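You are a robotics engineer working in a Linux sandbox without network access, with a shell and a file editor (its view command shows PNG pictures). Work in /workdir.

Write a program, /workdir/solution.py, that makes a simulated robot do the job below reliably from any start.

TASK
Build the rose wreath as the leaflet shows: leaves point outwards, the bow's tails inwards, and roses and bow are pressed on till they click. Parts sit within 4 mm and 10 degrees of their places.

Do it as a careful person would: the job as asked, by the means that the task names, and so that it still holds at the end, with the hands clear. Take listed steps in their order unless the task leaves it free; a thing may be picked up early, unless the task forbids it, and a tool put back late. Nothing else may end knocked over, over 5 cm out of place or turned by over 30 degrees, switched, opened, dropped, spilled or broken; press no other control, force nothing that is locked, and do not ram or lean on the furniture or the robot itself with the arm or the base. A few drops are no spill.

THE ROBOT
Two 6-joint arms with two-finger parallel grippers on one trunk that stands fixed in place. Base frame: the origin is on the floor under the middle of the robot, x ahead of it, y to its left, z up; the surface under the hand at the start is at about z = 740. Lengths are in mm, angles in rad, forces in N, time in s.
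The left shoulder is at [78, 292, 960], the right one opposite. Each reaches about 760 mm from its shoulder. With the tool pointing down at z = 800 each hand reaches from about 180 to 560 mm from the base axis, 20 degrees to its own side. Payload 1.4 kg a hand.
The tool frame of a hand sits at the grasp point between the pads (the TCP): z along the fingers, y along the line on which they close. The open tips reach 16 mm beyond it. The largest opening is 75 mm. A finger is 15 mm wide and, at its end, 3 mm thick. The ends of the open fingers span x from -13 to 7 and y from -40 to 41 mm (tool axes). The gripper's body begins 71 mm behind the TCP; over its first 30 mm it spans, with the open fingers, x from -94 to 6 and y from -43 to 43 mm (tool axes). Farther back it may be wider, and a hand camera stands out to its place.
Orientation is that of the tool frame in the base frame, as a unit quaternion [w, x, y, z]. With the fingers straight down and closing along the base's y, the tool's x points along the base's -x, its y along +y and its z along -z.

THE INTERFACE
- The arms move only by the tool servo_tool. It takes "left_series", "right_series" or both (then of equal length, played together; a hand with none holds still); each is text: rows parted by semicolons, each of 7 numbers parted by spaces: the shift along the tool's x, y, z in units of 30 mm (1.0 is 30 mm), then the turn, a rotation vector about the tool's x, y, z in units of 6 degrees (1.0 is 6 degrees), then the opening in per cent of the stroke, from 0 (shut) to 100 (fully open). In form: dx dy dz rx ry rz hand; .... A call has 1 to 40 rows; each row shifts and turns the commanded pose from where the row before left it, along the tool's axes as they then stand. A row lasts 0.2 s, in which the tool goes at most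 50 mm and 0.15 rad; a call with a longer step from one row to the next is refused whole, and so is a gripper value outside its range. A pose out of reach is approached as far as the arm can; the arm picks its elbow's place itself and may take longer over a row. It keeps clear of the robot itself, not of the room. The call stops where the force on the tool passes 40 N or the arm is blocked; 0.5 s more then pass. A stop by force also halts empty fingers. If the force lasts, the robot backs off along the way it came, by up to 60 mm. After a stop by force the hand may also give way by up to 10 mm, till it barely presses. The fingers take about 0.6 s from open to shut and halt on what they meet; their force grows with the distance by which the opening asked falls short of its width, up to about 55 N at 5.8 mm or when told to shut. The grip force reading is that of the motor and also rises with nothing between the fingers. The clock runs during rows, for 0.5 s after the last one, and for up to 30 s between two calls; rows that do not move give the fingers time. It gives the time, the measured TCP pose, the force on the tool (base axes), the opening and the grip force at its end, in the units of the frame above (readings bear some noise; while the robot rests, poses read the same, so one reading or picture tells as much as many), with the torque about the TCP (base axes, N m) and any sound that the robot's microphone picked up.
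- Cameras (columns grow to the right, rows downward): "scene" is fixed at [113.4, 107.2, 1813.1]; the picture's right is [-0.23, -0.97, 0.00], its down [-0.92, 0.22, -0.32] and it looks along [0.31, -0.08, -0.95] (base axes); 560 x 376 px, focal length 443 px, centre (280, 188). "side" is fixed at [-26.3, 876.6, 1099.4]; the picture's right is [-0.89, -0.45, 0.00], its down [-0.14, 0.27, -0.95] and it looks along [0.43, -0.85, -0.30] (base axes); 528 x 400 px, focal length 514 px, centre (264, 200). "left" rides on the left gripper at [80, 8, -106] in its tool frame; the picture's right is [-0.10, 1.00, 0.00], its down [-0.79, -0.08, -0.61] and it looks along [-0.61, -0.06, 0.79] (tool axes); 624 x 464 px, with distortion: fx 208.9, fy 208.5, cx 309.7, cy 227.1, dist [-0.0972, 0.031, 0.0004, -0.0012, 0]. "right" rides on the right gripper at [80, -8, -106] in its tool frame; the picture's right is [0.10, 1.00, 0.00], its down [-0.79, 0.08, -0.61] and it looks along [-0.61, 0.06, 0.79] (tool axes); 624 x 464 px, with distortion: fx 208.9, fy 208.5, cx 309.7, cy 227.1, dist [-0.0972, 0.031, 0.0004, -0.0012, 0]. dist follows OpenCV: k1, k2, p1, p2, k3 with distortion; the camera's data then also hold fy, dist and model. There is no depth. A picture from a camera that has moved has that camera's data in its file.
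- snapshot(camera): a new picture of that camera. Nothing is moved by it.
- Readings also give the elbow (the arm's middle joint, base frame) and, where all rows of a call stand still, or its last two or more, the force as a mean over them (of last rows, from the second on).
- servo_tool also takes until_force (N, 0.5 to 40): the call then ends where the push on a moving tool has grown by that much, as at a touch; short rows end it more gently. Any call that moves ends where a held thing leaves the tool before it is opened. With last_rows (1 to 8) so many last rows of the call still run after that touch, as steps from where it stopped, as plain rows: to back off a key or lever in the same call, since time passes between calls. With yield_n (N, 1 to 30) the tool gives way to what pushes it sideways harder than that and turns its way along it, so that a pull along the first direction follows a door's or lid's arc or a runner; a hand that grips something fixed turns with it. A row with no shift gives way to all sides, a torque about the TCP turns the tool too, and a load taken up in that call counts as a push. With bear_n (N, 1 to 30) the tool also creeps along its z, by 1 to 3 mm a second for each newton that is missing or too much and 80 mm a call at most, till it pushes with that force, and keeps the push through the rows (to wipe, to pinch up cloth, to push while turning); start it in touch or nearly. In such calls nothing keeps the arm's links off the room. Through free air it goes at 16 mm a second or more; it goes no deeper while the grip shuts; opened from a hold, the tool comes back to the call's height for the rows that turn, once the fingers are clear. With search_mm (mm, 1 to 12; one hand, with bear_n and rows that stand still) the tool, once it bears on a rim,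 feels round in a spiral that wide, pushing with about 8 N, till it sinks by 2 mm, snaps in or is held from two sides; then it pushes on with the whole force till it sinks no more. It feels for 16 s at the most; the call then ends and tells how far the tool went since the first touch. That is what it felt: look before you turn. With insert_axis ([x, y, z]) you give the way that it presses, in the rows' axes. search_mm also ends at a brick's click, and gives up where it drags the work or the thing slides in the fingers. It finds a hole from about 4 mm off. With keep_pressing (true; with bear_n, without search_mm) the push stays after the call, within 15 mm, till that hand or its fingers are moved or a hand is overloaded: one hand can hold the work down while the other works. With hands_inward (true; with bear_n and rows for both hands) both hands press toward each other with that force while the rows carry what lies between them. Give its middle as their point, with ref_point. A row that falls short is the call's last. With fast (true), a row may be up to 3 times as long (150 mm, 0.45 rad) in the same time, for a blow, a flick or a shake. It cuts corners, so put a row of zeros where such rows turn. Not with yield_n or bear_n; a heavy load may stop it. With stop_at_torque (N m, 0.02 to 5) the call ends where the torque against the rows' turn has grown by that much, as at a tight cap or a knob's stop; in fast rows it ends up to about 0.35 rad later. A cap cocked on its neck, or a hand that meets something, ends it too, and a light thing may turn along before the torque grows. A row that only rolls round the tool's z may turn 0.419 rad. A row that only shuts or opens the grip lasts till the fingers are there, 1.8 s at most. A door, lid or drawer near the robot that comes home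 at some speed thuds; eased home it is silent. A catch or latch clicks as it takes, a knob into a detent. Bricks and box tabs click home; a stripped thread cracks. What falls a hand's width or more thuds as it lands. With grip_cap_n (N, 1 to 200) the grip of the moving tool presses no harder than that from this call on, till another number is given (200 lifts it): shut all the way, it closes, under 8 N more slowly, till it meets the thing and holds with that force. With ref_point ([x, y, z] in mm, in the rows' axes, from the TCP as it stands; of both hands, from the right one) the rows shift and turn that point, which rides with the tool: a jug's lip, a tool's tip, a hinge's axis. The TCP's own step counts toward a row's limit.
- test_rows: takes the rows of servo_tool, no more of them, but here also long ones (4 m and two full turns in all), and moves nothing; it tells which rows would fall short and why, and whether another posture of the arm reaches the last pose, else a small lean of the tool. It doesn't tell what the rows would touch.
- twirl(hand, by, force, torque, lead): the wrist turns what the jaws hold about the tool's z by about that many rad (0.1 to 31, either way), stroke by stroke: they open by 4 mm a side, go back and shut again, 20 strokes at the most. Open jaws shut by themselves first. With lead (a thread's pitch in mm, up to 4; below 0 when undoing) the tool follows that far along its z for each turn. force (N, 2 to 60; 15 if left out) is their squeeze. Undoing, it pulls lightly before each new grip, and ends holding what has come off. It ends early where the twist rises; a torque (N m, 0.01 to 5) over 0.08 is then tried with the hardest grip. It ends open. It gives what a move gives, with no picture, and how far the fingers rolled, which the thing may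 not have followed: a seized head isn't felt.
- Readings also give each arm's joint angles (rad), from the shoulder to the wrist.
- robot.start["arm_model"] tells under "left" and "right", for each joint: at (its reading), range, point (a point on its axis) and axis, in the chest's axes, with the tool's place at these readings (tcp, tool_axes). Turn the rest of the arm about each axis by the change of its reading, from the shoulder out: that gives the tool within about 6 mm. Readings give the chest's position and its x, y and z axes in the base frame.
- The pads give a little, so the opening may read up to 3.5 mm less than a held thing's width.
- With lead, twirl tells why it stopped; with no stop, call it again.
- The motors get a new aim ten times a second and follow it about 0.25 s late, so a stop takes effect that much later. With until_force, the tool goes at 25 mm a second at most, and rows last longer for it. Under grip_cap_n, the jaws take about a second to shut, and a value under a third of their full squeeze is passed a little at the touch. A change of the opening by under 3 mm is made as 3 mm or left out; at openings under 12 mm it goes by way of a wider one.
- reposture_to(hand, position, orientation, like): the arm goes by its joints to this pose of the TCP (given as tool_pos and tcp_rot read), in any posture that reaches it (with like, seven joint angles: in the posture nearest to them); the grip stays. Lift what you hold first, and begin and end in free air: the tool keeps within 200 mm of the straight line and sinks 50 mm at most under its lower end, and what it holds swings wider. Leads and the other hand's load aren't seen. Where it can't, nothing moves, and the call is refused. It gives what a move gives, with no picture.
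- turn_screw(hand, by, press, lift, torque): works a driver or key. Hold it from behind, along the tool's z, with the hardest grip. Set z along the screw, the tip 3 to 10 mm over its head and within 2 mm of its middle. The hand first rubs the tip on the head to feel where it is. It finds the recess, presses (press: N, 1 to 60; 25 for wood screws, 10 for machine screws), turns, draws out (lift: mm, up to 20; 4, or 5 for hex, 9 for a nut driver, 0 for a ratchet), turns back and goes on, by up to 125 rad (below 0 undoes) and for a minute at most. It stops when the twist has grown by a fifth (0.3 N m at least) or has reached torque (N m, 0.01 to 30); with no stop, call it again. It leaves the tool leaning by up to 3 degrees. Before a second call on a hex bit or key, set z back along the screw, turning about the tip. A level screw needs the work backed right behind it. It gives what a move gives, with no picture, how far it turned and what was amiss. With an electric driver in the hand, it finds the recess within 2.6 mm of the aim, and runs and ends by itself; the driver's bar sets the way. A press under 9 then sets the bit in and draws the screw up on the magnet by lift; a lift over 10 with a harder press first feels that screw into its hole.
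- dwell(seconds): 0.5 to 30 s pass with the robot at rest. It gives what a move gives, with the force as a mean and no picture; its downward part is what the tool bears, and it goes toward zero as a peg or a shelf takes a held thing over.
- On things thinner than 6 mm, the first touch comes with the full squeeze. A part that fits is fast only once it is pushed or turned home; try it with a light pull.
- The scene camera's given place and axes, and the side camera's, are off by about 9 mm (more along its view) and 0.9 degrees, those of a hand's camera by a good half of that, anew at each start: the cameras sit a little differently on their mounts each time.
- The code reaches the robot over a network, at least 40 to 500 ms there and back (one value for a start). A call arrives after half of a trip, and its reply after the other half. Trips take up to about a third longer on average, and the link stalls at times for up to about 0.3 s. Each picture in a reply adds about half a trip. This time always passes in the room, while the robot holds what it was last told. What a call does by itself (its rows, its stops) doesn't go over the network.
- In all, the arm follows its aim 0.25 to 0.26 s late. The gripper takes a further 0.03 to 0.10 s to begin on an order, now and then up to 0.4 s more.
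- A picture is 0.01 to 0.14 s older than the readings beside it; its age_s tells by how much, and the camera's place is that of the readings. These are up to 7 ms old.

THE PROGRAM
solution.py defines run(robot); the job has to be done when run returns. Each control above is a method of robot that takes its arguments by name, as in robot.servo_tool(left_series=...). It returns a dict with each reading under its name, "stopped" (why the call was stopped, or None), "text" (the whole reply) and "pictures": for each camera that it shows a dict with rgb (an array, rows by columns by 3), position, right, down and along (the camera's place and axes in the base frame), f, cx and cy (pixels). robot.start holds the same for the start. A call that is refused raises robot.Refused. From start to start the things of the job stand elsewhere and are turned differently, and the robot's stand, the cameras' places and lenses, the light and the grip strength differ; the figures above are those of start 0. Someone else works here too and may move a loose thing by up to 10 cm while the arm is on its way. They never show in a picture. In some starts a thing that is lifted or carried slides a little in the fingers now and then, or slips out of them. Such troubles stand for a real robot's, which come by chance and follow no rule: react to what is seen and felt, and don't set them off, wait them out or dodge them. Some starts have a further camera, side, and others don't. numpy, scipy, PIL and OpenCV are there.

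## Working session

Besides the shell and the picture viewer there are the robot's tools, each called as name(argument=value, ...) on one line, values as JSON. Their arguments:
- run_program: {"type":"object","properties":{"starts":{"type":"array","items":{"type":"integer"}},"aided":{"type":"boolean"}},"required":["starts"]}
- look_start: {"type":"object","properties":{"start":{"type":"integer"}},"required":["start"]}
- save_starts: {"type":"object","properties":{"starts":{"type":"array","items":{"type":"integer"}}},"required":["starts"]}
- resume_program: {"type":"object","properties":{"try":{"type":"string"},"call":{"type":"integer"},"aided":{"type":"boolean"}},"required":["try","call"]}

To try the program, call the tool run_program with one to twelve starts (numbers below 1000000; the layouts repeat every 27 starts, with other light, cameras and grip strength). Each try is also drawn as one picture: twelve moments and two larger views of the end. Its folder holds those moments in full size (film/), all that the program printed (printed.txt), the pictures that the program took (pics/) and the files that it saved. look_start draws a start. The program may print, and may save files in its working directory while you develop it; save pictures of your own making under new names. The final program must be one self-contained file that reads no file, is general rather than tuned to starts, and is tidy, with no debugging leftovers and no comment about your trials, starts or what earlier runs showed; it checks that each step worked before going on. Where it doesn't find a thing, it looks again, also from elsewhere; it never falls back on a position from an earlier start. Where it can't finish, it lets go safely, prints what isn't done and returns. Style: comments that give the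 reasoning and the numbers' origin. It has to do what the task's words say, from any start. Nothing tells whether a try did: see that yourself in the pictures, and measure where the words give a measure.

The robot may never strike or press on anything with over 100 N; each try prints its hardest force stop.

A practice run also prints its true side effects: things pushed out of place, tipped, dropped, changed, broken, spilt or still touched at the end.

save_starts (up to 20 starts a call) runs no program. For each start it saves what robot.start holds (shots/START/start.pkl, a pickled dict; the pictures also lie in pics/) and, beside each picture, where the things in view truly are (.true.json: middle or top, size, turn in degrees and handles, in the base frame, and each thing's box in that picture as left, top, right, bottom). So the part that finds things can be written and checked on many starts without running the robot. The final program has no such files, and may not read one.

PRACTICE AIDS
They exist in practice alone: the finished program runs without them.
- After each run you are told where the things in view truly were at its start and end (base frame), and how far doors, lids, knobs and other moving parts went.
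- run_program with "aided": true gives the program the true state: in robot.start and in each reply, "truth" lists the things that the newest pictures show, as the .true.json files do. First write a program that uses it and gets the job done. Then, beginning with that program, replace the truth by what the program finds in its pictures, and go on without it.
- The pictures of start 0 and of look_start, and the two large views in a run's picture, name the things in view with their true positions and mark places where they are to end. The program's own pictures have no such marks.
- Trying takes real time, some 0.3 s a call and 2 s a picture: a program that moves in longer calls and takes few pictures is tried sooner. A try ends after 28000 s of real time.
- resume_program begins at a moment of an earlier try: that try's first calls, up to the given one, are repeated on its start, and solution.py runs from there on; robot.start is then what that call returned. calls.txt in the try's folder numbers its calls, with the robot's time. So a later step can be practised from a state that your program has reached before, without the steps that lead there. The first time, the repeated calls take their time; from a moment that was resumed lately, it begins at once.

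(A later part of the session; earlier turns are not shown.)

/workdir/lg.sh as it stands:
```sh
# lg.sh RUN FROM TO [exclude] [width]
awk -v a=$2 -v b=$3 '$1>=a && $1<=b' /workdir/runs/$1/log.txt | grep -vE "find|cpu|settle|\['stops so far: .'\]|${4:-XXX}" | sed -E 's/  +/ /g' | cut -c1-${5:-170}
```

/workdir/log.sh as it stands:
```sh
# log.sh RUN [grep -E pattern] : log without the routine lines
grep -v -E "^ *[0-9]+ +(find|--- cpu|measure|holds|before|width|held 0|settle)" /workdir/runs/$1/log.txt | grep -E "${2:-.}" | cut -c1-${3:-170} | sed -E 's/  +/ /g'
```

run_program(starts=[113,114,115,116,117,118,119,120,121,124,125,126], aided=true)

```text
start 113: the program ran to its end; ended at 2371 s after 1184 calls; force stops 0; side effects: none; picture: runs/062_start113/film.png
truly, at the start (base frame, mm): looped wreath arc middle [561.0, 70.0, 751.0], turned 78.0 degrees; plain wreath arc middle [588.0, 358.0, 758.0], turned -112.0 degrees; plain wreath arc middle [466.0, 374.0, 765.0], turned -106.0 degrees; plain wreath arc middle [400.0, 393.0, 765.0], turned -106.0 degrees; leaf sprig middle [294.0, 4.0, 742.0], turned 113.0 degrees; leaf sprig middle [477.0, -210.0, 759.0], turned 0.0 degrees; leaf sprig middle [577.0, -237.0, 742.0], turned -73.0 degrees; leaf sprig middle [558.0, -134.0, 749.0], turned 150.0 degrees; leaf sprig middle [681.0, -336.0, 742.0], turned 55.0 degrees; wreath rose middle [275.0, -107.0, 756.0], turned 115.0 degrees; wreath rose middle [327.0, -233.0, 770.0], turned 68.0 degrees; wreath rose middle [383.0, -152.0, 770.0], turned 85.0 degrees; wreath rose middle [385.0, -369.0, 756.0], turned 24.0 degrees; wreath rose middle [456.0, -369.0, 756.0], turned -30.0 degrees; wreath rose middle [394.0, -16.0, 756.0],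 turned 28.0 degrees; satin bow middle [395.0, 133.0, 754.0], turned 129.0 degrees
truly, at the end (base frame, mm): looped wreath arc middle [293.0, 120.0, 751.0], turned 33.0 degrees; plain wreath arc middle [279.0, 10.0, 751.0], turned 122.0 degrees; plain wreath arc middle [375.0, -13.0, 751.0], turned -147.0 degrees; plain wreath arc middle [398.0, 84.0, 751.0], turned -57.0 degrees; leaf sprig middle [243.0, 100.0, 759.0], turned 151.0 degrees; leaf sprig middle [430.0, 106.0, 759.0], turned 33.0 degrees; leaf sprig middle [329.0, 156.0, 759.0], turned 95.0 degrees; leaf sprig middle [246.0, -12.0, 759.0], turned -148.0 degrees; leaf sprig middle [397.0, -46.0, 759.0], turned -57.0 degrees; wreath rose middle [417.0, 61.0, 770.0], turned -148.0 degrees; wreath rose middle [352.0, -33.0, 770.0], turned -82.0 degrees; wreath rose middle [259.0, 33.0, 770.0], turned -138.0 degrees; wreath rose middle [405.0, 1.0, 770.0], turned -22.0 degrees; wreath rose middle [293.0, -20.0, 770.0], turned 35.0 degrees; wreath rose middle [384.0, 113.0, 770.0], turned -41.0 degrees; satin bow middle [305.0, 99.0, 769.0], turned 33.0 degrees
The wreath is built.
GOOD 1.2 mm 1 deg

start 114: the program ran to its end; ended at 2321 s after 1145 calls; force stops 0; side effects: none; picture: runs/062_start114/film.png
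truly, at the start (base frame, mm): looped wreath arc middle [634.0, 131.0, 751.0], turned -122.0 degrees; plain wreath arc middle [374.0, 240.0, 751.0], turned -7.0 degrees; plain wreath arc middle [512.0, 431.0, 765.0], turned -106.0 degrees; plain wreath arc middle [446.0, 449.0, 765.0], turned -106.0 degrees; leaf sprig middle [492.0, -19.0, 742.0], turned 12.0 degrees; leaf sprig middle [527.0, -160.0, 759.0], turned 0.0 degrees; leaf sprig middle [347.0, -5.0, 742.0], turned 40.0 degrees; leaf sprig middle [672.0, -20.0, 742.0], turned 39.0 degrees; leaf sprig middle [408.0, -365.0, 742.0], turned -106.0 degrees; wreath rose middle [329.0, 111.0, 756.0], turned -63.0 degrees; wreath rose middle [455.0, -230.0, 770.0], turned -26.0 degrees; wreath rose middle [452.0, -160.0, 770.0], turned -90.0 degrees; wreath rose middle [317.0, -149.0, 756.0], turned -137.0 degrees; wreath rose middle [521.0, -243.0, 770.0], turned 177.0 degrees; wreath rose middle [482.0, 44.0, 756.0], turned 27.0 degrees; satin bow middle [345.0, 529.0, 756.0], turned 70.0 degrees
truly, at the end (base frame, mm): looped wreath arc middle [301.0, 89.0, 751.0], turned 91.0 degrees; plain wreath arc middle [457.0, 90.0, 751.0], turned -88.0 degrees; plain wreath arc middle [387.0, 159.0, 751.0], turned 2.0 degrees; plain wreath arc middle [388.0, 19.0, 751.0], turned -179.0 degrees; leaf sprig middle [390.0, -20.0, 759.0], turned -89.0 degrees; leaf sprig middle [496.0, 93.0, 759.0], turned 2.0 degrees; leaf sprig middle [292.0, 36.0, 759.0], turned -151.0 degrees; leaf sprig middle [384.0, 198.0, 759.0], turned 92.0 degrees; leaf sprig middle [289.0, 139.0, 759.0], turned 153.0 degrees; wreath rose middle [416.0, 164.0, 770.0], turned 61.0 degrees; wreath rose middle [358.0, 14.0, 770.0], turned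 10.0 degrees; wreath rose middle [462.0, 60.0, 770.0], turned 10.0 degrees; wreath rose middle [354.0, 162.0, 770.0], turned -124.0 degrees; wreath rose middle [420.0, 16.0, 770.0], turned -179.0 degrees; wreath rose middle [460.0, 123.0, 770.0], turned -72.0 degrees; satin bow middle [325.0, 89.0, 769.0], turned 92.0 degrees
The wreath is built.
GOOD 1.6 mm 1 deg

start 115: the program ran to its end; ended at 2643 s after 1226 calls; force stops 0; side effects: none; picture: runs/062_start115/film.png
truly, at the start (base frame, mm): looped wreath arc middle [593.0, 39.0, 751.0], turned -86.0 degrees; plain wreath arc middle [649.0, 253.0, 762.0], turned 59.0 degrees; plain wreath arc middle [536.0, 359.0, 765.0], turned -91.0 degrees; plain wreath arc middle [468.0, 360.0, 765.0], turned -91.0 degrees; leaf sprig middle [366.0, -46.0, 742.0], turned 6.0 degrees; leaf sprig middle [529.0, -219.0, 759.0], turned 2.0 degrees; leaf sprig middle [311.0, -328.0, 742.0], turned -80.0 degrees; leaf sprig middle [631.0, -110.0, 742.0], turned -38.0 degrees; leaf sprig middle [626.0, -188.0, 742.0], turned -63.0 degrees; wreath rose middle [496.0, 2.0, 756.0], turned -16.0 degrees; wreath rose middle [591.0, -346.0, 760.0], turned -8.0 degrees; wreath rose middle [454.0, -221.0, 770.0], turned -88.0 degrees; wreath rose middle [320.0, -188.0, 756.0], turned -122.0 degrees; wreath rose middle [435.0, -390.0, 756.0], turned -103.0 degrees; wreath rose middle [418.0, 45.0, 756.0], turned -109.0 degrees; satin bow middle [323.0, 120.0, 754.0], turned 1.0 degrees
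truly, at the end (base frame, mm): looped wreath arc middle [472.0, 41.0, 751.0], turned -87.0 degrees; plain wreath arc middle [389.0, -32.0, 751.0], turned -177.0 degrees; plain wreath arc middle [384.0, 107.0, 751.0], turned 3.0 degrees; plain wreath arc middle [317.0, 35.0, 751.0], turned 93.0 degrees; leaf sprig middle [277.0, 32.0, 759.0], turned -177.0 degrees; leaf sprig middle [485.0, -8.0, 759.0], turned -25.0 degrees; leaf sprig middle [380.0, 146.0, 759.0], turned 93.0 degrees; leaf sprig middle [392.0, -72.0, 759.0], turned -87.0 degrees; leaf sprig middle [479.0, 94.0, 759.0], turned 31.0 degrees; wreath rose middle [413.0, 113.0, 770.0], turned 63.0 degrees; wreath rose middle [311.0, 65.0, 770.0], turned 117.0 degrees; wreath rose middle [359.0, -38.0, 770.0], turned 149.0 degrees; wreath rose middle [421.0, -35.0, 770.0], turned -141.0 degrees; wreath rose middle [314.0, 2.0, 770.0], turned -40.0 degrees; wreath rose middle [351.0, 109.0, 770.0], turned -12.0 degrees; satin bow middle [447.0, 41.0, 769.0], turned -87.0 degrees
Setback: the leaf is not where it was
The wreath is built.
GOOD 1.5 mm 0 deg

start 116: the program ran to its end; ended at 2180 s after 1151 calls; force stops 0; side effects: none; picture: runs/062_start116/film.png
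truly, at the start (base frame, mm): looped wreath arc middle [470.0, -4.0, 751.0], turned 177.0 degrees; plain wreath arc middle [541.0, 208.0, 760.0], turned 134.0 degrees; plain wreath arc middle [414.0, 211.0, 765.0], turned -86.0 degrees; plain wreath arc middle [326.0, 222.0, 765.0], turned 93.0 degrees; leaf sprig middle [262.0, 2.0, 742.0], turned -77.0 degrees; leaf sprig middle [445.0, -307.0, 759.0], turned -2.0 degrees; leaf sprig middle [227.0, -278.0, 742.0], turned 87.0 degrees; leaf sprig middle [468.0, -549.0, 742.0], turned -49.0 degrees; leaf sprig middle [281.0, -480.0, 742.0], turned -71.0 degrees; wreath rose middle [277.0, -164.0, 756.0], turned -37.0 degrees; wreath rose middle [398.0, -114.0, 756.0], turned 100.0 degrees; wreath rose middle [374.0, -271.0, 770.0], turned -29.0 degrees; wreath rose middle [319.0, -93.0, 756.0], turned -11.0 degrees; wreath rose middle [545.0, -209.0, 760.0], turned -92.0 degrees; wreath rose middle [597.0, -396.0, 756.0], turned 62.0 degrees; satin bow middle [228.0, 188.0, 755.0], turned -20.0 degrees
truly, at the end (base frame, mm): looped wreath arc middle [451.0, -20.0, 751.0], turned -90.0 degrees; plain wreath arc middle [364.0, -88.0, 751.0], turned 179.0 degrees; plain wreath arc middle [296.0, -16.0, 751.0], turned 90.0 degrees; plain wreath arc middle [367.0, 52.0, 751.0], turned 0.0 degrees; leaf sprig middle [365.0, -127.0, 759.0], turned -91.0 degrees; leaf sprig middle [461.0, 33.0, 759.0], turned 28.0 degrees; leaf sprig middle [256.0, -18.0, 759.0], turned 180.0 degrees; leaf sprig middle [462.0, -69.0, 759.0], turned -28.0 degrees; leaf sprig middle [366.0, 91.0, 759.0], turned 90.0 degrees; wreath rose middle [292.0, 14.0, 770.0], turned 111.0 degrees; wreath rose middle [396.0, 56.0, 770.0],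 turned -134.0 degrees; wreath rose middle [334.0, -91.0, 770.0], turned 171.0 degrees; wreath rose middle [291.0, -49.0, 770.0], turned -96.0 degrees; wreath rose middle [334.0, 56.0, 770.0], turned -136.0 degrees; wreath rose middle [396.0, -92.0, 770.0], turned -22.0 degrees; satin bow middle [427.0, -18.0, 769.0], turned -90.0 degrees
The wreath is built.
GOOD 2.1 mm 1 deg

start 117: the program ran to its end; ended at 1855 s after 1027 calls; force stops 0; side effects: none; picture: runs/062_start117/film.png
truly, at the start (base frame, mm): looped wreath arc middle [559.0, 37.0, 751.0], turned -41.0 degrees; plain wreath arc middle [528.0, 267.0, 765.0], turned -121.0 degrees; plain wreath arc middle [432.0, 273.0, 765.0], turned -99.0 degrees; plain wreath arc middle [365.0, 284.0, 765.0], turned -99.0 degrees; leaf sprig middle [452.0, -95.0, 742.0], turned 67.0 degrees; leaf sprig middle [483.0, -304.0, 759.0], turned -3.0 degrees; leaf sprig middle [627.0, -163.0, 742.0], turned 15.0 degrees; leaf sprig middle [288.0, -131.0, 742.0], turned -77.0 degrees; leaf sprig middle [568.0, -355.0, 749.0], turned -158.0 degrees; wreath rose middle [551.0, -463.0, 756.0], turned -61.0 degrees; wreath rose middle [325.0, -406.0, 770.0], turned -118.0 degrees; wreath rose middle [408.0, -300.0, 770.0], turned -93.0 degrees; wreath rose middle [374.0, -196.0, 770.0], turned 150.0 degrees; wreath rose middle [502.0, -225.0, 770.0], turned 6.0 degrees; wreath rose middle [374.0, -83.0, 756.0], turned -124.0 degrees; satin bow middle [273.0, 302.0, 768.0], turned -161.0 degrees
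truly, at the end (base frame, mm): looped wreath arc middle [433.0, 43.0, 751.0], turned -88.0 degrees; plain wreath arc middle [347.0, -29.0, 751.0], turned -178.0 degrees; plain wreath arc middle [346.0, 111.0, 751.0], turned 2.0 degrees; plain wreath arc middle [278.0, 40.0, 751.0], turned 91.0 degrees; leaf sprig middle [441.0, 96.0, 759.0], turned 30.0 degrees; leaf sprig middle [444.0, -7.0, 759.0], turned -26.0 degrees; leaf sprig middle [343.0, 150.0, 759.0], turned 92.0 degrees; leaf sprig middle [350.0, -68.0, 759.0], turned -88.0 degrees; leaf sprig middle [238.0, 38.0, 759.0], turned -179.0 degrees; wreath rose middle [318.0, -34.0, 770.0], turned 36.0 degrees; wreath rose middle [273.0, 70.0, 770.0], turned 17.0 degrees; wreath rose middle [376.0, 116.0, 770.0], turned -19.0 degrees; wreath rose middle [314.0, 114.0, 770.0], turned -110.0 degrees; wreath rose middle [380.0, -32.0, 770.0], turned -81.0 degrees; wreath rose middle [274.0, 7.0, 770.0], turned -5.0 degrees; satin bow middle [408.0, 43.0, 769.0], turned -89.0 degrees
The wreath is built.
GOOD 1.5 mm 1 deg

start 118: the program ran to its end; ended at 2554 s after 1207 calls; force stops 0; side effects: none; picture: runs/062_start118/film.png
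truly, at the start (base frame, mm): looped wreath arc middle [533.0, 77.0, 751.0], turned -139.0 degrees; plain wreath arc middle [465.0, 343.0, 765.0], turned -87.0 degrees; plain wreath arc middle [397.0, 339.0, 765.0], turned -87.0 degrees; plain wreath arc middle [330.0, 336.0, 765.0], turned -87.0 degrees; leaf sprig middle [354.0, -381.0, 742.0], turned 138.0 degrees; leaf sprig middle [427.0, -210.0, 759.0], turned 0.0 degrees; leaf sprig middle [218.0, -169.0, 750.0], turned -9.0 degrees; leaf sprig middle [578.0, -122.0, 742.0], turned -54.0 degrees; leaf sprig middle [227.0, -258.0, 750.0], turned 64.0 degrees; wreath rose middle [273.0, -25.0, 756.0], turned 63.0 degrees; wreath rose middle [204.0, -85.0, 756.0], turned -3.0 degrees; wreath rose middle [329.0, -216.0, 770.0], turned 93.0 degrees; wreath rose middle [572.0, -275.0, 756.0], turned 48.0 degrees; wreath rose middle [381.0, -71.0, 756.0], turned 129.0 degrees; wreath rose middle [483.0, -63.0, 756.0], turned 45.0 degrees; satin bow middle [535.0, 220.0, 754.0], turned 140.0 degrees
truly, at the end (base frame, mm): looped wreath arc middle [269.0, 89.0, 751.0], turned 61.0 degrees; plain wreath arc middle [308.0, -15.0, 751.0], turned 151.0 degrees; plain wreath arc middle [379.0, 106.0, 751.0], turned -29.0 degrees; plain wreath arc middle [404.0, 11.0, 751.0], turned -119.0 degrees; leaf sprig middle [234.0, 48.0, 759.0], turned 179.0 degrees; leaf sprig middle [284.0, 138.0, 759.0], turned 123.0 degrees; leaf sprig middle [290.0, -50.0, 759.0], turned -119.0 degrees; leaf sprig middle [397.0, 141.0, 759.0], turned 61.0 degrees; leaf sprig middle [439.0, -7.0, 759.0], turned -29.0 degrees; wreath rose middle [393.0, -18.0, 770.0], turned 156.0 degrees; wreath rose middle [407.0, 95.0, 770.0],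 turned -138.0 degrees; wreath rose middle [280.0, -4.0, 770.0], turned 45.0 degrees; wreath rose middle [335.0, -34.0, 770.0], turned 20.0 degrees; wreath rose middle [423.0, 37.0, 770.0], turned 130.0 degrees; wreath rose middle [352.0, 125.0, 770.0], turned 89.0 degrees; satin bow middle [289.0, 76.0, 769.0], turned 61.0 degrees
The wreath is built.
GOOD 1.3 mm 0 deg

start 119: the program ran to its end; ended at 2244 s after 1147 calls; force stops 0; side effects: none; picture: runs/062_start119/film.png
truly, at the start (base frame, mm): looped wreath arc middle [582.0, 32.0, 751.0], turned 94.0 degrees; plain wreath arc middle [566.0, 315.0, 765.0], turned 78.0 degrees; plain wreath arc middle [480.0, 340.0, 765.0], turned -91.0 degrees; plain wreath arc middle [412.0, 342.0, 765.0], turned -91.0 degrees; leaf sprig middle [564.0, 183.0, 742.0], turned -11.0 degrees; leaf sprig middle [490.0, -223.0, 759.0], turned -2.0 degrees; leaf sprig middle [395.0, -455.0, 742.0], turned -166.0 degrees; leaf sprig middle [322.0, -220.0, 749.0], turned 50.0 degrees; leaf sprig middle [356.0, -68.0, 742.0], turned 5.0 degrees; wreath rose middle [353.0, 0.0, 756.0], turned 130.0 degrees; wreath rose middle [276.0, -61.0, 756.0], turned 34.0 degrees; wreath rose middle [416.0, -219.0, 770.0], turned -92.0 degrees; wreath rose middle [452.0, -12.0, 756.0], turned -105.0 degrees; wreath rose middle [458.0, -299.0, 770.0], turned -2.0 degrees; wreath rose middle [584.0, -348.0, 758.0], turned -158.0 degrees; satin bow middle [301.0, 396.0, 759.0], turned -59.0 degrees
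truly, at the end (base frame, mm): looped wreath arc middle [312.0, 95.0, 751.0], turned 30.0 degrees; plain wreath arc middle [293.0, -15.0, 751.0], turned 120.0 degrees; plain wreath arc middle [415.0, 53.0, 751.0], turned -61.0 degrees; plain wreath arc middle [387.0, -43.0, 751.0], turned -150.0 degrees; leaf sprig middle [449.0, 73.0, 759.0], turned 29.0 degrees; leaf sprig middle [408.0, -76.0, 759.0], turned -60.0 degrees; leaf sprig middle [262.0, 77.0, 759.0], turned 148.0 degrees; leaf sprig middle [350.0, 129.0, 759.0], turned 92.0 degrees; leaf sprig middle [259.0, -36.0, 759.0], turned -150.0 degrees; wreath rose middle [274.0, 9.0, 770.0], turned -13.0 degrees; wreath rose middle [433.0, 29.0, 770.0], turned -175.0 degrees; wreath rose middle [363.0, -61.0, 770.0], turned 109.0 degrees; wreath rose middle [402.0, 83.0, 770.0], turned 121.0 degrees; wreath rose middle [305.0, -46.0, 770.0], turned -140.0 degrees; wreath rose middle [417.0, -30.0, 770.0], turned -21.0 degrees; satin bow middle [324.0, 73.0, 769.0], turned 31.0 degrees
The wreath is built.
GOOD 1.5 mm 1 deg

start 120: the program ran to its end; ended at 2955 s after 1592 calls; force stops 0; side effects: none; picture: runs/062_start120/film.png
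truly, at the start (base frame, mm): looped wreath arc middle [617.0, -67.0, 751.0], turned 125.0 degrees; plain wreath arc middle [600.0, 117.0, 751.0], turned -175.0 degrees; plain wreath arc middle [546.0, 271.0, 765.0], turned -102.0 degrees; plain wreath arc middle [480.0, 285.0, 765.0], turned -102.0 degrees; leaf sprig middle [482.0, -10.0, 742.0], turned -19.0 degrees; leaf sprig middle [577.0, -310.0, 759.0], turned 0.0 degrees; leaf sprig middle [610.0, -471.0, 742.0], turned 176.0 degrees; leaf sprig middle [429.0, -102.0, 742.0], turned -17.0 degrees; leaf sprig middle [388.0, -516.0, 742.0], turned -118.0 degrees; wreath rose middle [468.0, -482.0, 756.0], turned -101.0 degrees; wreath rose middle [367.0, -258.0, 756.0], turned 119.0 degrees; wreath rose middle [502.0, -310.0, 770.0], turned -90.0 degrees; wreath rose middle [545.0, -460.0, 756.0], turned 172.0 degrees; wreath rose middle [730.0, -249.0, 756.0], turned -156.0 degrees; wreath rose middle [691.0, -396.0, 756.0], turned 93.0 degrees; satin bow middle [437.0, 146.0, 754.0], turned -50.0 degrees
truly, at the end (base frame, mm): looped wreath arc middle [347.0, 92.0, 751.0], turned 73.0 degrees; plain wreath arc middle [495.0, 42.0, 751.0], turned -108.0 degrees; plain wreath arc middle [452.0, 131.0, 751.0], turned -18.0 degrees; plain wreath arc middle [407.0, -2.0, 751.0], turned 162.0 degrees; leaf sprig middle [353.0, 143.0, 759.0], turned 135.0 degrees; leaf sprig middle [463.0, 168.0, 759.0], turned 72.0 degrees; leaf sprig middle [395.0, -39.0, 759.0], turned -108.0 degrees; leaf sprig middle [533.0, 31.0, 759.0], turned -18.0 degrees; leaf sprig middle [322.0, 45.0, 759.0], turned -169.0 degrees; wreath rose middle [377.0, 4.0, 770.0], turned 145.0 degrees; wreath rose middle [481.0,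 125.0, 770.0], turned 100.0 degrees; wreath rose middle [489.0, 12.0, 770.0], turned -13.0 degrees; wreath rose middle [436.0, -16.0, 770.0], turned -113.0 degrees; wreath rose middle [807.0, -303.0, 757.0], turned -102.0 degrees; wreath rose middle [422.0, 145.0, 770.0], turned 104.0 degrees; satin bow middle [589.0, 191.0, 768.0], turned -121.0 degrees
Setback: the leaf was not gripped well
Setback: the white rose was not gripped well
Setback: the white rose was not gripped well
Setback: no grasp for the white rose
Setback: no grasp for the white rose
Setback: no grasp for the white rose
Setback: no grasp for the white rose
Setback: no grasp for the white rose
Setback: no grasp for the white rose
Setback: no grasp for the white rose
Setback: no grasp for the white rose
Setback: no grasp for the white rose
Setback: no grasp for the white rose
Setback: no grasp for the white rose
Setback: no grasp for the white rose
Setback: no grasp for the white rose
Setback: no grasp for the white rose
Setback: no grasp for the white rose
Not done: the white roses, the bow.
BAD rose2 59.9/0 z+0, bow 243.7/166 z-1 (2)

start 121: the program ran to its end; ended at 2136 s after 1184 calls; force stops 0; side effects: none; picture: runs/062_start121/film.png
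truly, at the start (base frame, mm): looped wreath arc middle [686.0, -23.0, 751.0], turned -119.0 degrees; plain wreath arc middle [670.0, 271.0, 760.0], turned -99.0 degrees; plain wreath arc middle [556.0, 251.0, 765.0], turned -85.0 degrees; plain wreath arc middle [488.0, 245.0, 765.0], turned -85.0 degrees; leaf sprig middle [395.0, -339.0, 749.0], turned -8.0 degrees; leaf sprig middle [577.0, -260.0, 759.0], turned 0.0 degrees; leaf sprig middle [631.0, -452.0, 742.0], turned 11.0 degrees; leaf sprig middle [492.0, -41.0, 742.0], turned 109.0 degrees; leaf sprig middle [573.0, -71.0, 742.0], turned -91.0 degrees; wreath rose middle [441.0, -404.0, 756.0], turned -63.0 degrees; wreath rose middle [642.0, -233.0, 770.0], turned -8.0 degrees; wreath rose middle [496.0, -216.0, 770.0], turned 52.0 degrees; wreath rose middle [513.0, -444.0, 756.0], turned -166.0 degrees; wreath rose middle [380.0, -10.0, 756.0], turned -44.0 degrees; wreath rose middle [535.0, -357.0, 770.0], turned 105.0 degrees; satin bow middle [536.0, 94.0, 754.0], turned 73.0 degrees
truly, at the end (base frame, mm): looped wreath arc middle [529.0, -35.0, 751.0], turned -91.0 degrees; plain wreath arc middle [441.0, -102.0, 751.0], turned 179.0 degrees; plain wreath arc middle [444.0, 38.0, 751.0], turned -1.0 degrees; plain wreath arc middle [373.0, -30.0, 751.0], turned 90.0 degrees; leaf sprig middle [444.0, 77.0, 759.0], turned 89.0 degrees; leaf sprig middle [540.0, 17.0, 759.0], turned 27.0 degrees; leaf sprig middle [538.0, -86.0, 759.0], turned -29.0 degrees; leaf sprig middle [441.0, -141.0, 759.0], turned -91.0 degrees; leaf sprig middle [333.0, -31.0, 759.0], turned -180.0 degrees; wreath rose middle [411.0, -105.0, 770.0], turned 168.0 degrees; wreath rose middle [474.0, 41.0, 770.0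], turned -55.0 degrees; wreath rose middle [369.0, 0.0, 770.0], turned 21.0 degrees; wreath rose middle [473.0, -107.0, 770.0], turned 163.0 degrees; wreath rose middle [412.0, 42.0, 770.0], turned -68.0 degrees; wreath rose middle [369.0, -62.0, 770.0], turned -36.0 degrees; satin bow middle [504.0, -34.0, 769.0], turned -91.0 degrees
The wreath is built.
GOOD 1.2 mm 1 deg

start 124: the program ran to its end; ended at 2243 s after 1179 calls; force stops 0; side effects: none; picture: runs/062_start124/film.png
truly, at the start (base frame, mm): looped wreath arc middle [574.0, 35.0, 751.0], turned -72.0 degrees; plain wreath arc middle [544.0, 355.0, 765.0], turned 71.0 degrees; plain wreath arc middle [451.0, 309.0, 765.0], turned -111.0 degrees; plain wreath arc middle [387.0, 333.0, 765.0], turned -111.0 degrees; leaf sprig middle [521.0, -394.0, 742.0], turned -163.0 degrees; leaf sprig middle [477.0, -210.0, 759.0], turned 0.0 degrees; leaf sprig middle [391.0, -434.0, 742.0], turned 175.0 degrees; leaf sprig middle [562.0, -104.0, 745.0], turned 129.0 degrees; leaf sprig middle [348.0, 0.0, 742.0], turned -107.0 degrees; wreath rose middle [264.0, 109.0, 756.0], turned 19.0 degrees; wreath rose middle [463.0, -70.0, 756.0], turned -53.0 degrees; wreath rose middle [393.0, -230.0, 770.0], turned 1.0 degrees; wreath rose middle [530.0, -271.0, 770.0], turned -18.0 degrees; wreath rose middle [281.0, -207.0, 757.0], turned -141.0 degrees; wreath rose middle [321.0, -72.0, 756.0], turned 173.0 degrees; satin bow middle [254.0, 325.0, 755.0], turned -106.0 degrees
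truly, at the end (base frame, mm): looped wreath arc middle [431.0, 59.0, 751.0], turned -87.0 degrees; plain wreath arc middle [343.0, 125.0, 751.0], turned 3.0 degrees; plain wreath arc middle [275.0, 54.0, 751.0], turned 93.0 degrees; plain wreath arc middle [347.0, -14.0, 751.0], turned -178.0 degrees; leaf sprig middle [350.0, -53.0, 759.0], turned -88.0 degrees; leaf sprig middle [443.0, 9.0, 759.0], turned -25.0 degrees; leaf sprig middle [236.0, 51.0, 759.0], turned -177.0 degrees; leaf sprig middle [340.0, 165.0, 759.0], turned 93.0 degrees; leaf sprig middle [438.0, 111.0, 759.0], turned 31.0 degrees; wreath rose middle [270.0, 84.0, 770.0], turned -4.0 degrees; wreath rose middle [373.0, 131.0, 770.0], turned -11.0 degrees; wreath rose middle [317.0, -19.0, 770.0], turned -148.0 degrees; wreath rose middle [380.0, -17.0, 770.0], turned -107.0 degrees; wreath rose middle [273.0, 22.0, 770.0], turned -130.0 degrees; wreath rose middle [310.0, 128.0, 770.0], turned -9.0 degrees; satin bow middle [406.0, 59.0, 769.0], turned -87.0 degrees
Setback: the leaf does not sit in its place
Setback: the left arm fell short
The wreath is built.
GOOD 1.4 mm 1 deg

start 125: the program ran to its end; ended at 2496 s after 1157 calls; force stops 1, the hardest at 40 N; side effects: none; picture: runs/062_start125/film.png
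truly, at the start (base frame, mm): looped wreath arc middle [581.0, 225.0, 751.0], turned -177.0 degrees; plain wreath arc middle [577.0, 547.0, 765.0], turned 108.0 degrees; plain wreath arc middle [461.0, 488.0, 765.0], turned -100.0 degrees; plain wreath arc middle [364.0, 453.0, 765.0], turned -104.0 degrees; leaf sprig middle [450.0, 92.0, 742.0], turned 75.0 degrees; leaf sprig middle [477.0, -110.0, 759.0], turned 0.0 degrees; leaf sprig middle [508.0, -321.0, 742.0], turned -33.0 degrees; leaf sprig middle [369.0, 152.0, 742.0], turned 126.0 degrees; leaf sprig middle [605.0, 74.0, 742.0], turned -118.0 degrees; wreath rose middle [284.0, 148.0, 756.0], turned -8.0 degrees; wreath rose middle [512.0, 3.0, 770.0], turned -152.0 degrees; wreath rose middle [394.0, -94.0, 770.0], turned -23.0 degrees; wreath rose middle [544.0, -245.0, 757.0], turned -102.0 degrees; wreath rose middle [388.0, -202.0, 770.0], turned -122.0 degrees; wreath rose middle [319.0, -173.0, 770.0], turned -89.0 degrees; satin bow middle [366.0, 259.0, 754.0], turned 174.0 degrees
truly, at the end (base frame, mm): looped wreath arc middle [426.0, 121.0, 751.0], turned -93.0 degrees; plain wreath arc middle [335.0, 59.0, 751.0], turned 176.0 degrees; plain wreath arc middle [346.0, 198.0, 751.0], turned -4.0 degrees; plain wreath arc middle [272.0, 134.0, 751.0], turned 87.0 degrees; leaf sprig middle [439.0, 173.0, 759.0], turned 25.0 degrees; leaf sprig middle [433.0, 71.0, 759.0], turned -31.0 degrees; leaf sprig middle [347.0, 237.0, 759.0], turned 86.0 degrees; leaf sprig middle [232.0, 135.0, 759.0], turned 177.0 degrees; leaf sprig middle [334.0, 19.0, 759.0], turned -94.0 degrees; wreath rose middle [376.0, 200.0, 770.0], turned -117.0 degrees; wreath rose middle [305.0, 56.0, 770.0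], turned -113.0 degrees; wreath rose middle [269.0, 164.0, 770.0], turned 156.0 degrees; wreath rose middle [368.0, 52.0, 770.0], turned -153.0 degrees; wreath rose middle [266.0, 102.0, 770.0], turned -123.0 degrees; wreath rose middle [314.0, 204.0, 770.0], turned 8.0 degrees; satin bow middle [401.0, 124.0, 769.0], turned -93.0 degrees
Setback: stopped in row 3 (left hand): the force on the tool passed its limit at 40 N (the readings are from after the stop); the commanded pose is now the measured one
Setback: the leaf was not gripped well
The wreath is built.
GOOD 3.1 mm 1 deg

start 126: the program ran to its end; ended at 2046 s after 1161 calls; force stops 0; side effects: none; picture: runs/062_start126/film.png
truly, at the start (base frame, mm): looped wreath arc middle [579.0, 57.0, 751.0], turned 150.0 degrees; plain wreath arc middle [619.0, 422.0, 762.0], turned 117.0 degrees; plain wreath arc middle [509.0, 401.0, 765.0], turned -75.0 degrees; plain wreath arc middle [443.0, 384.0, 765.0], turned -75.0 degrees; leaf sprig middle [304.0, -292.0, 742.0], turned 59.0 degrees; leaf sprig middle [527.0, -210.0, 759.0], turned 0.0 degrees; leaf sprig middle [309.0, -130.0, 742.0], turned -89.0 degrees; leaf sprig middle [638.0, -54.0, 742.0], turned -2.0 degrees; leaf sprig middle [342.0, -27.0, 742.0], turned 105.0 degrees; wreath rose middle [464.0, -67.0, 756.0], turned -174.0 degrees; wreath rose middle [502.0, -137.0, 770.0], turned -123.0 degrees; wreath rose middle [438.0, -154.0, 770.0], turned -178.0 degrees; wreath rose middle [578.0, -354.0, 756.0], turned 50.0 degrees; wreath rose middle [459.0, -314.0, 770.0], turned 172.0 degrees; wreath rose middle [628.0, -274.0, 757.0], turned -106.0 degrees; satin bow middle [343.0, 391.0, 768.0], turned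 -31.0 degrees
truly, at the end (base frame, mm): looped wreath arc middle [321.0, 80.0, 751.0], turned 64.0 degrees; plain wreath arc middle [365.0, -22.0, 751.0], turned 152.0 degrees; plain wreath arc middle [429.0, 102.0, 751.0], turned -28.0 degrees; plain wreath arc middle [458.0, 7.0, 751.0], turned -116.0 degrees; leaf sprig middle [334.0, 130.0, 759.0], turned 126.0 degrees; leaf sprig middle [494.0, -10.0, 759.0], turned -26.0 degrees; leaf sprig middle [289.0, 38.0, 759.0], turned -178.0 degrees; leaf sprig middle [446.0, 137.0, 759.0], turned 62.0 degrees; leaf sprig middle [348.0, -58.0, 759.0], turned -118.0 degrees; wreath rose middle [449.0, -22.0, 770.0], turned 93.0 degrees; wreath rose middle [337.0, -12.0, 770.0], turned 69.0 degrees; wreath rose middle [458.0, 91.0, 770.0], turned 149.0 degrees; wreath rose middle [392.0, -41.0, 770.0], turned 103.0 degrees; wreath rose middle [402.0, 120.0, 770.0], turned 98.0 degrees; wreath rose middle [476.0, 34.0, 770.0], turned -37.0 degrees; satin bow middle [343.0, 68.0, 769.0], turned 64.0 degrees
Setback: the white rose may have been moved
Setback: the white rose does not click on
The wreath is built.
GOOD 3.3 mm 2 deg
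```

```bash
cd /workdir && ./log.sh 062_start120 'FETCH white|SETBACK|plan.*at \[ *[78]|push|width|!!|before' 150 | tail -62 | head -48; echo; grep -n -B9 -A8 "force on the tool" runs/062_start125/log.txt | cut -c1-170 | head -40
```

```text
1129 push 20.2 instead of inf right [ 751.6 -215.1 743.9] [ 24.1 -17.8 0. ] [ 0.7 0.1 -0.7]
1147 FETCH white [ 794.2 -226.2 757.8] tilt 179
1152 push 21.6 instead of inf right [ 772.4 -243.1 746.1] [ 3.6 24.7 0. ] [ 0.9 0.1 -0.5]
1174 FETCH white [ 794. -214. 756.8] tilt 178
1179 SETBACK no grasp for the white rose
1179 FETCH white [ 795.4 -215.1 756.1] tilt 179
1183 push 22.9 instead of inf right [ 776.8 -189.2 746.1] [ 11.7 -33. 0. ] [ 0.9 0.1 -0.5]
1205 FETCH white [ 800.6 -231.4 757.3] tilt 179
1210 SETBACK no grasp for the white rose
1210 FETCH white [ 801.7 -234.9 758.6] tilt 179
1214 push 22.8 instead of inf right [ 779.5 -216.9 746.1] [ 7.7 -23.8 0. ] [ 0.9 0.1 -0.5]
1236 FETCH white [ 806.1 -243.1 757.7] tilt 177
1241 SETBACK no grasp for the white rose
1241 FETCH white [ 803.9 -243.9 757.4] tilt 179
1245 push 23.7 instead of inf right [ 775.6 -234.4 746.1] [ 15.2 -19.9 0. ] [ 0.9 0.1 -0.5]
1264 FETCH white [ 810.7 -252.4 757.7] tilt 179
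1269 SETBACK no grasp for the white rose
1269 FETCH white [ 803.2 -253. 757.8] tilt 179
1273 push 23.0 instead of inf right [ 778.6 -235.4 746.1] [ 10. -22.9 0. ] [ 0.9 0.1 -0.5]
1295 FETCH white [ 808.4 -262.5 757.8] tilt 179
1300 SETBACK no grasp for the white rose
1300 FETCH white [ 806.4 -259.3 757.3] tilt 178
1304 push 23.2 instead of inf right [ 790.4 -231.8 744.2] [ 7.1 -34.3 0. ] [ 0.9 0. -0.5]
1331 FETCH white [ 810.1 -275.9 758.2] tilt 180
1336 SETBACK no grasp for the white rose
1336 FETCH white [ 813.2 -278.6 758.2] tilt 179
1340 push 26.2 instead of inf right [ 791. -301.7 744.2] [ 9.3 28.5 0. ] [ 0.9 0. -0.5]
1357 FETCH white [ 815.4 -268.6 758.1] tilt 180
1363 SETBACK no grasp for the white rose
1363 FETCH white [ 809.3 -274.1 757.9] tilt 179
1367 push 23.4 instead of inf right [ 786.4 -290.2 746.1] [ 5.3 24.4 0. ] [ 0.9 0. -0.5]
1384 FETCH white [ 811. -266.5 757.2] tilt 179
1389 SETBACK no grasp for the white rose
1389 FETCH white [ 808.6 -269.4 757.8] tilt 179
1393 push 22.9 instead of inf right [ 788.2 -245.2 744.2] [ 11.1 -33.2 0. ] [ 0.9 0. -0.5]
1416 FETCH white [ 814.5 -286.6 757.9] tilt 179
1421 SETBACK no grasp for the white rose
1421 FETCH white [ 813.1 -284.9 757.8] tilt 179
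1425 push 26.6 instead of inf right [ 795.5 -310.6 744.2] [ 5. 29.6 0. ] [ 0.9 0. -0.5]
1447 FETCH white [ 814. -273.2 758.2] tilt 180
1452 SETBACK no grasp for the white rose
1452 FETCH white [ 809.7 -275. 757.1] tilt 179
1456 push 25.3 instead of inf right [ 788.9 -296.8 744.2] [ 8.4 28.8 0. ] [ 0.9 0. -0.5]
1478 FETCH white [ 813.3 -266.8 758.2] tilt 179
1483 SETBACK no grasp for the white rose
1483 FETCH white [ 811.6 -272. 758.5] tilt 180
1487 push 22.4 instead of inf right [ 785.2 -257.5 744.2] [ 10.4 -22.7 0. ] [ 0.9 0. -0.5]
1513 FETCH white [ 812.3 -274.8 757.7] tilt 179

212- 465     holds leaf 1 [ 0.7 -0.2  0.9] [-0.1  1.3 -0.4]
213- 465 --- cpu 108 real 908 mem 403
214- 465 FETCH leaf [ 467.  -107.6  758.3] tilt 2
215- 470   plan 1.9 left grip 0 cost 0.1 lean 27 room 0.04 at [ 467.4 -106.8  758.4]
216- 474     before [ 1.2 -0.3  0.8] [155.] [199.] 0.95
217- 481       settle [  2.  -0.  27. -18.  -3.  -0.] [  4.  13.  29. -14.  -6.  -5.] [-5.1  5.8  0.1]
218- 482       settle [  2.  -1. -26.   2.  -4.  -1.] [ 4. 11. -3. -7. -7. -6.] [-0.9  0.8 -0.1]
219- 483       settle [ 2.  2. 22. -3. -3. -1.] [  5.  17.  23. -11.  -6.  -6.] [-4.8  5.9  0.3]
220- 484       settle [  2.   1. -10.   1.  -3.  -1.] [ 6. 16.  5. -3. -5. -6.] [-1.5  1.8  0.3]
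221: 488   !! ['stopped in row 3 (left hand): the force on the tool passed its limit at 40 N (the readings are from after the stop); the commanded pose is now the measure
222: 488 SETBACK stopped in row 3 (left hand): the force on the tool passed its limit at 40 N (the readings are from after the stop); the commanded pose is now the measur
223- 488 --- cpu 111 real 931 mem 403
224- 488 FETCH leaf [ 468.5 -107.1  759.2] tilt 3
225- 495   plan 4.5 right grip 0 cost 0.1 lean 27 room 0.63 at [ 468.  -107.2  759.2]
226- 498     before [-0.8  1.8 -0.6] [153.] [195.] 0.91
227- 509       settle [ 3.  0. -3.  1. -2.  3.] [ 15. -12. -16.   9.   5.   8.] [-1.4 -1.4 -2. ]
228- 510       settle [ 3.  0.  3.  1. -3.  3.] [ 15. -12. -11.   9.   4.   6.] [-1.4 -1.7 -2.1]
229- 511       settle [ 3. -0.  4. -1. -0.  3.] [ 15. -13.  13.   7.   7.   6.] [ 2.   1.  -1.2]
230- 512       settle [ 3.  0. -3.  1. -2.  3.] [ 14. -12.   9.   9.   5.   6.] [ 3.9  1.8 -1.4]
```

```bash
cd /workdir && grep -n "FETCH white \[ *7[23]" runs/062_start120/log.txt | head -3; ./lg.sh 062_start120 1030 1130 'measure|holds|off anchor|sink|press|peg|over|witness|---' 170 | tail -42; sed -n '485,490p' runs/062_start125/calls.txt | cut -c1-260; ./lg.sh 062_start125 509 540 'settle' 150 | head
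```

```text
553:1012 FETCH white [ 735.3 -231.6  757.4] tilt 179
559:1030 FETCH white [ 733.3 -229.4  757.3] tilt 180
569:1054 FETCH white [ 737.5 -228.4  756.3] tilt 180
1030 SETBACK the white rose was not gripped well
1030 FETCH white [ 733.3 -229.4 757.3] tilt 180
1035 plan 27.1 right grip 1 cost 5.4 lean 59 room 0.19 at [ 737.3 -227.9 757.6]
1038 before [ 0.2 -0.5 -1.3] [136.] [187.] 0.42
1052 width 36.3 26 [ 2.3 -1.2 1.3] [-2.4 0. -1.4]
1054 SETBACK the white rose was not gripped well
1054 FETCH white [ 737.5 -228.4 756.3] tilt 180
1059 push 17.7 instead of 27.3 right [ 707.6 -229.8 743.5] [31.8 14.6 0. ] [ 0.6 0.1 -0.8]
1066 before [-0.1 -0.7 -0.6] [182.] [201.] 0.73
1070 stroke [ 1.6 3.3 -0.3 -4.8 3.1 6.7] [-0. 0. 4.8]
1072 stroke [ 0.8 -0.9 8.4 -5.5 1.7 4.1] [ 2.3 -0.6 0.9]
1074 stroke [ 0.1 -1.2 8.8 -3. 0.1 3.7] [ 1.4 -0.9 1.2]
1077 FETCH white [ 757.1 -219. 756.8] tilt 179
1082 push 18.8 instead of inf right [ 728. -219.5 743.9] [ 25.4 -15.9 0. ] [ 0.7 0.1 -0.7]
1089 before [ 0.2 -0.5 0.3] [153.] [184.] 0.58
1093 stroke [ -2.5 -0.6 -19. 11.4 -1.5 -10.9] [0.1 0.8 4.4]
1095 stroke [ -1.9 2.2 -9.5 7.6 0.6 -10. ] [3.5 1.2 7.2]
1097 stroke [ -1.4 1. -3.8 3.8 0.8 -14.8] [1. 0.9 1.5]
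1100 FETCH white [ 770.5 -229.3 757.3] tilt 179
1105 push 19.4 instead of inf right [ 744.4 -237. 743.9] [18.1 23.9 0. ] [ 0.7 0.1 -0.7]
1112 before [-0.2 1. -0.4] [163.] [187.] 0.63
1117 stroke [ 0.2 1.2 -0.6 1.2 -5.1 6.4] [-0. -1.3 3.2]
1119 stroke [ 1.7 2.7 0.3 -0.4 -3.2 5.3] [ 1.4 -2.3 1.8]
1121 stroke [ 1.2 4.3 -2.5 2.9 -4.7 6. ] [ 0.6 -1.1 1.1]
1124 FETCH white [ 780.4 -212.2 757.1] tilt 180
1129 push 20.2 instead of inf right [ 751.6 -215.1 743.9] [ 24.1 -17.8 0. ] [ 0.7 0.1 -0.7]
485 1056.4 s servo_tool
486 1058.7 s servo_tool
487 1060.3 s servo_tool
488 1061.7 s servo_tool
489 1064.9 s servo_tool
490 1070.8 s servo_tool
 514 width 36.5 37.2 [ 0.2 -1.3 0.2] [-0.2 0. -0.3]
 517 drawn out (np.float64(0.9399917129430095), np.float64(0.8374066212285568))
 519 held 0 [ 0.9 0.8 0.9 0.3 -1.6 -2.9] [154.] [173.]
 519 BRING 1.0 seat (0, 1) [435.6 77.5 777. ] lean 28 room 0.14
 523 witness 1.4 0.0 290.0 [0.3 0.8 0.4] own [-0.9 0.1 0.4]
 525 measure [ 0.1 -0.1 -0. -0.2 -0.2 -0.4] [ 14. 147.] [113. 171.] ring 0.81 [-0.9 1. -0.6] [-0.7 1.3 -0.7] [-1.2 1.5 -0.8] [-0.8 1.8 -0.6]
 525 off anchor [ 0.1 -0.1 -0. -0.2 -0.2 -0.4] 0.2 False
 533 measure [-0. -0. -0. -0. -0.1 -0.1] [ 29. 148.] [105. 174.] ring 0.79 [-0. 0.4 0.6] [0.4 0.4 0.6] [-0.2 0.5 0.5] [-0. 0.8 0.4]
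 533 off anchor [-0. -0. -0. -0. -0.1 -0.1] 0.1 False
```

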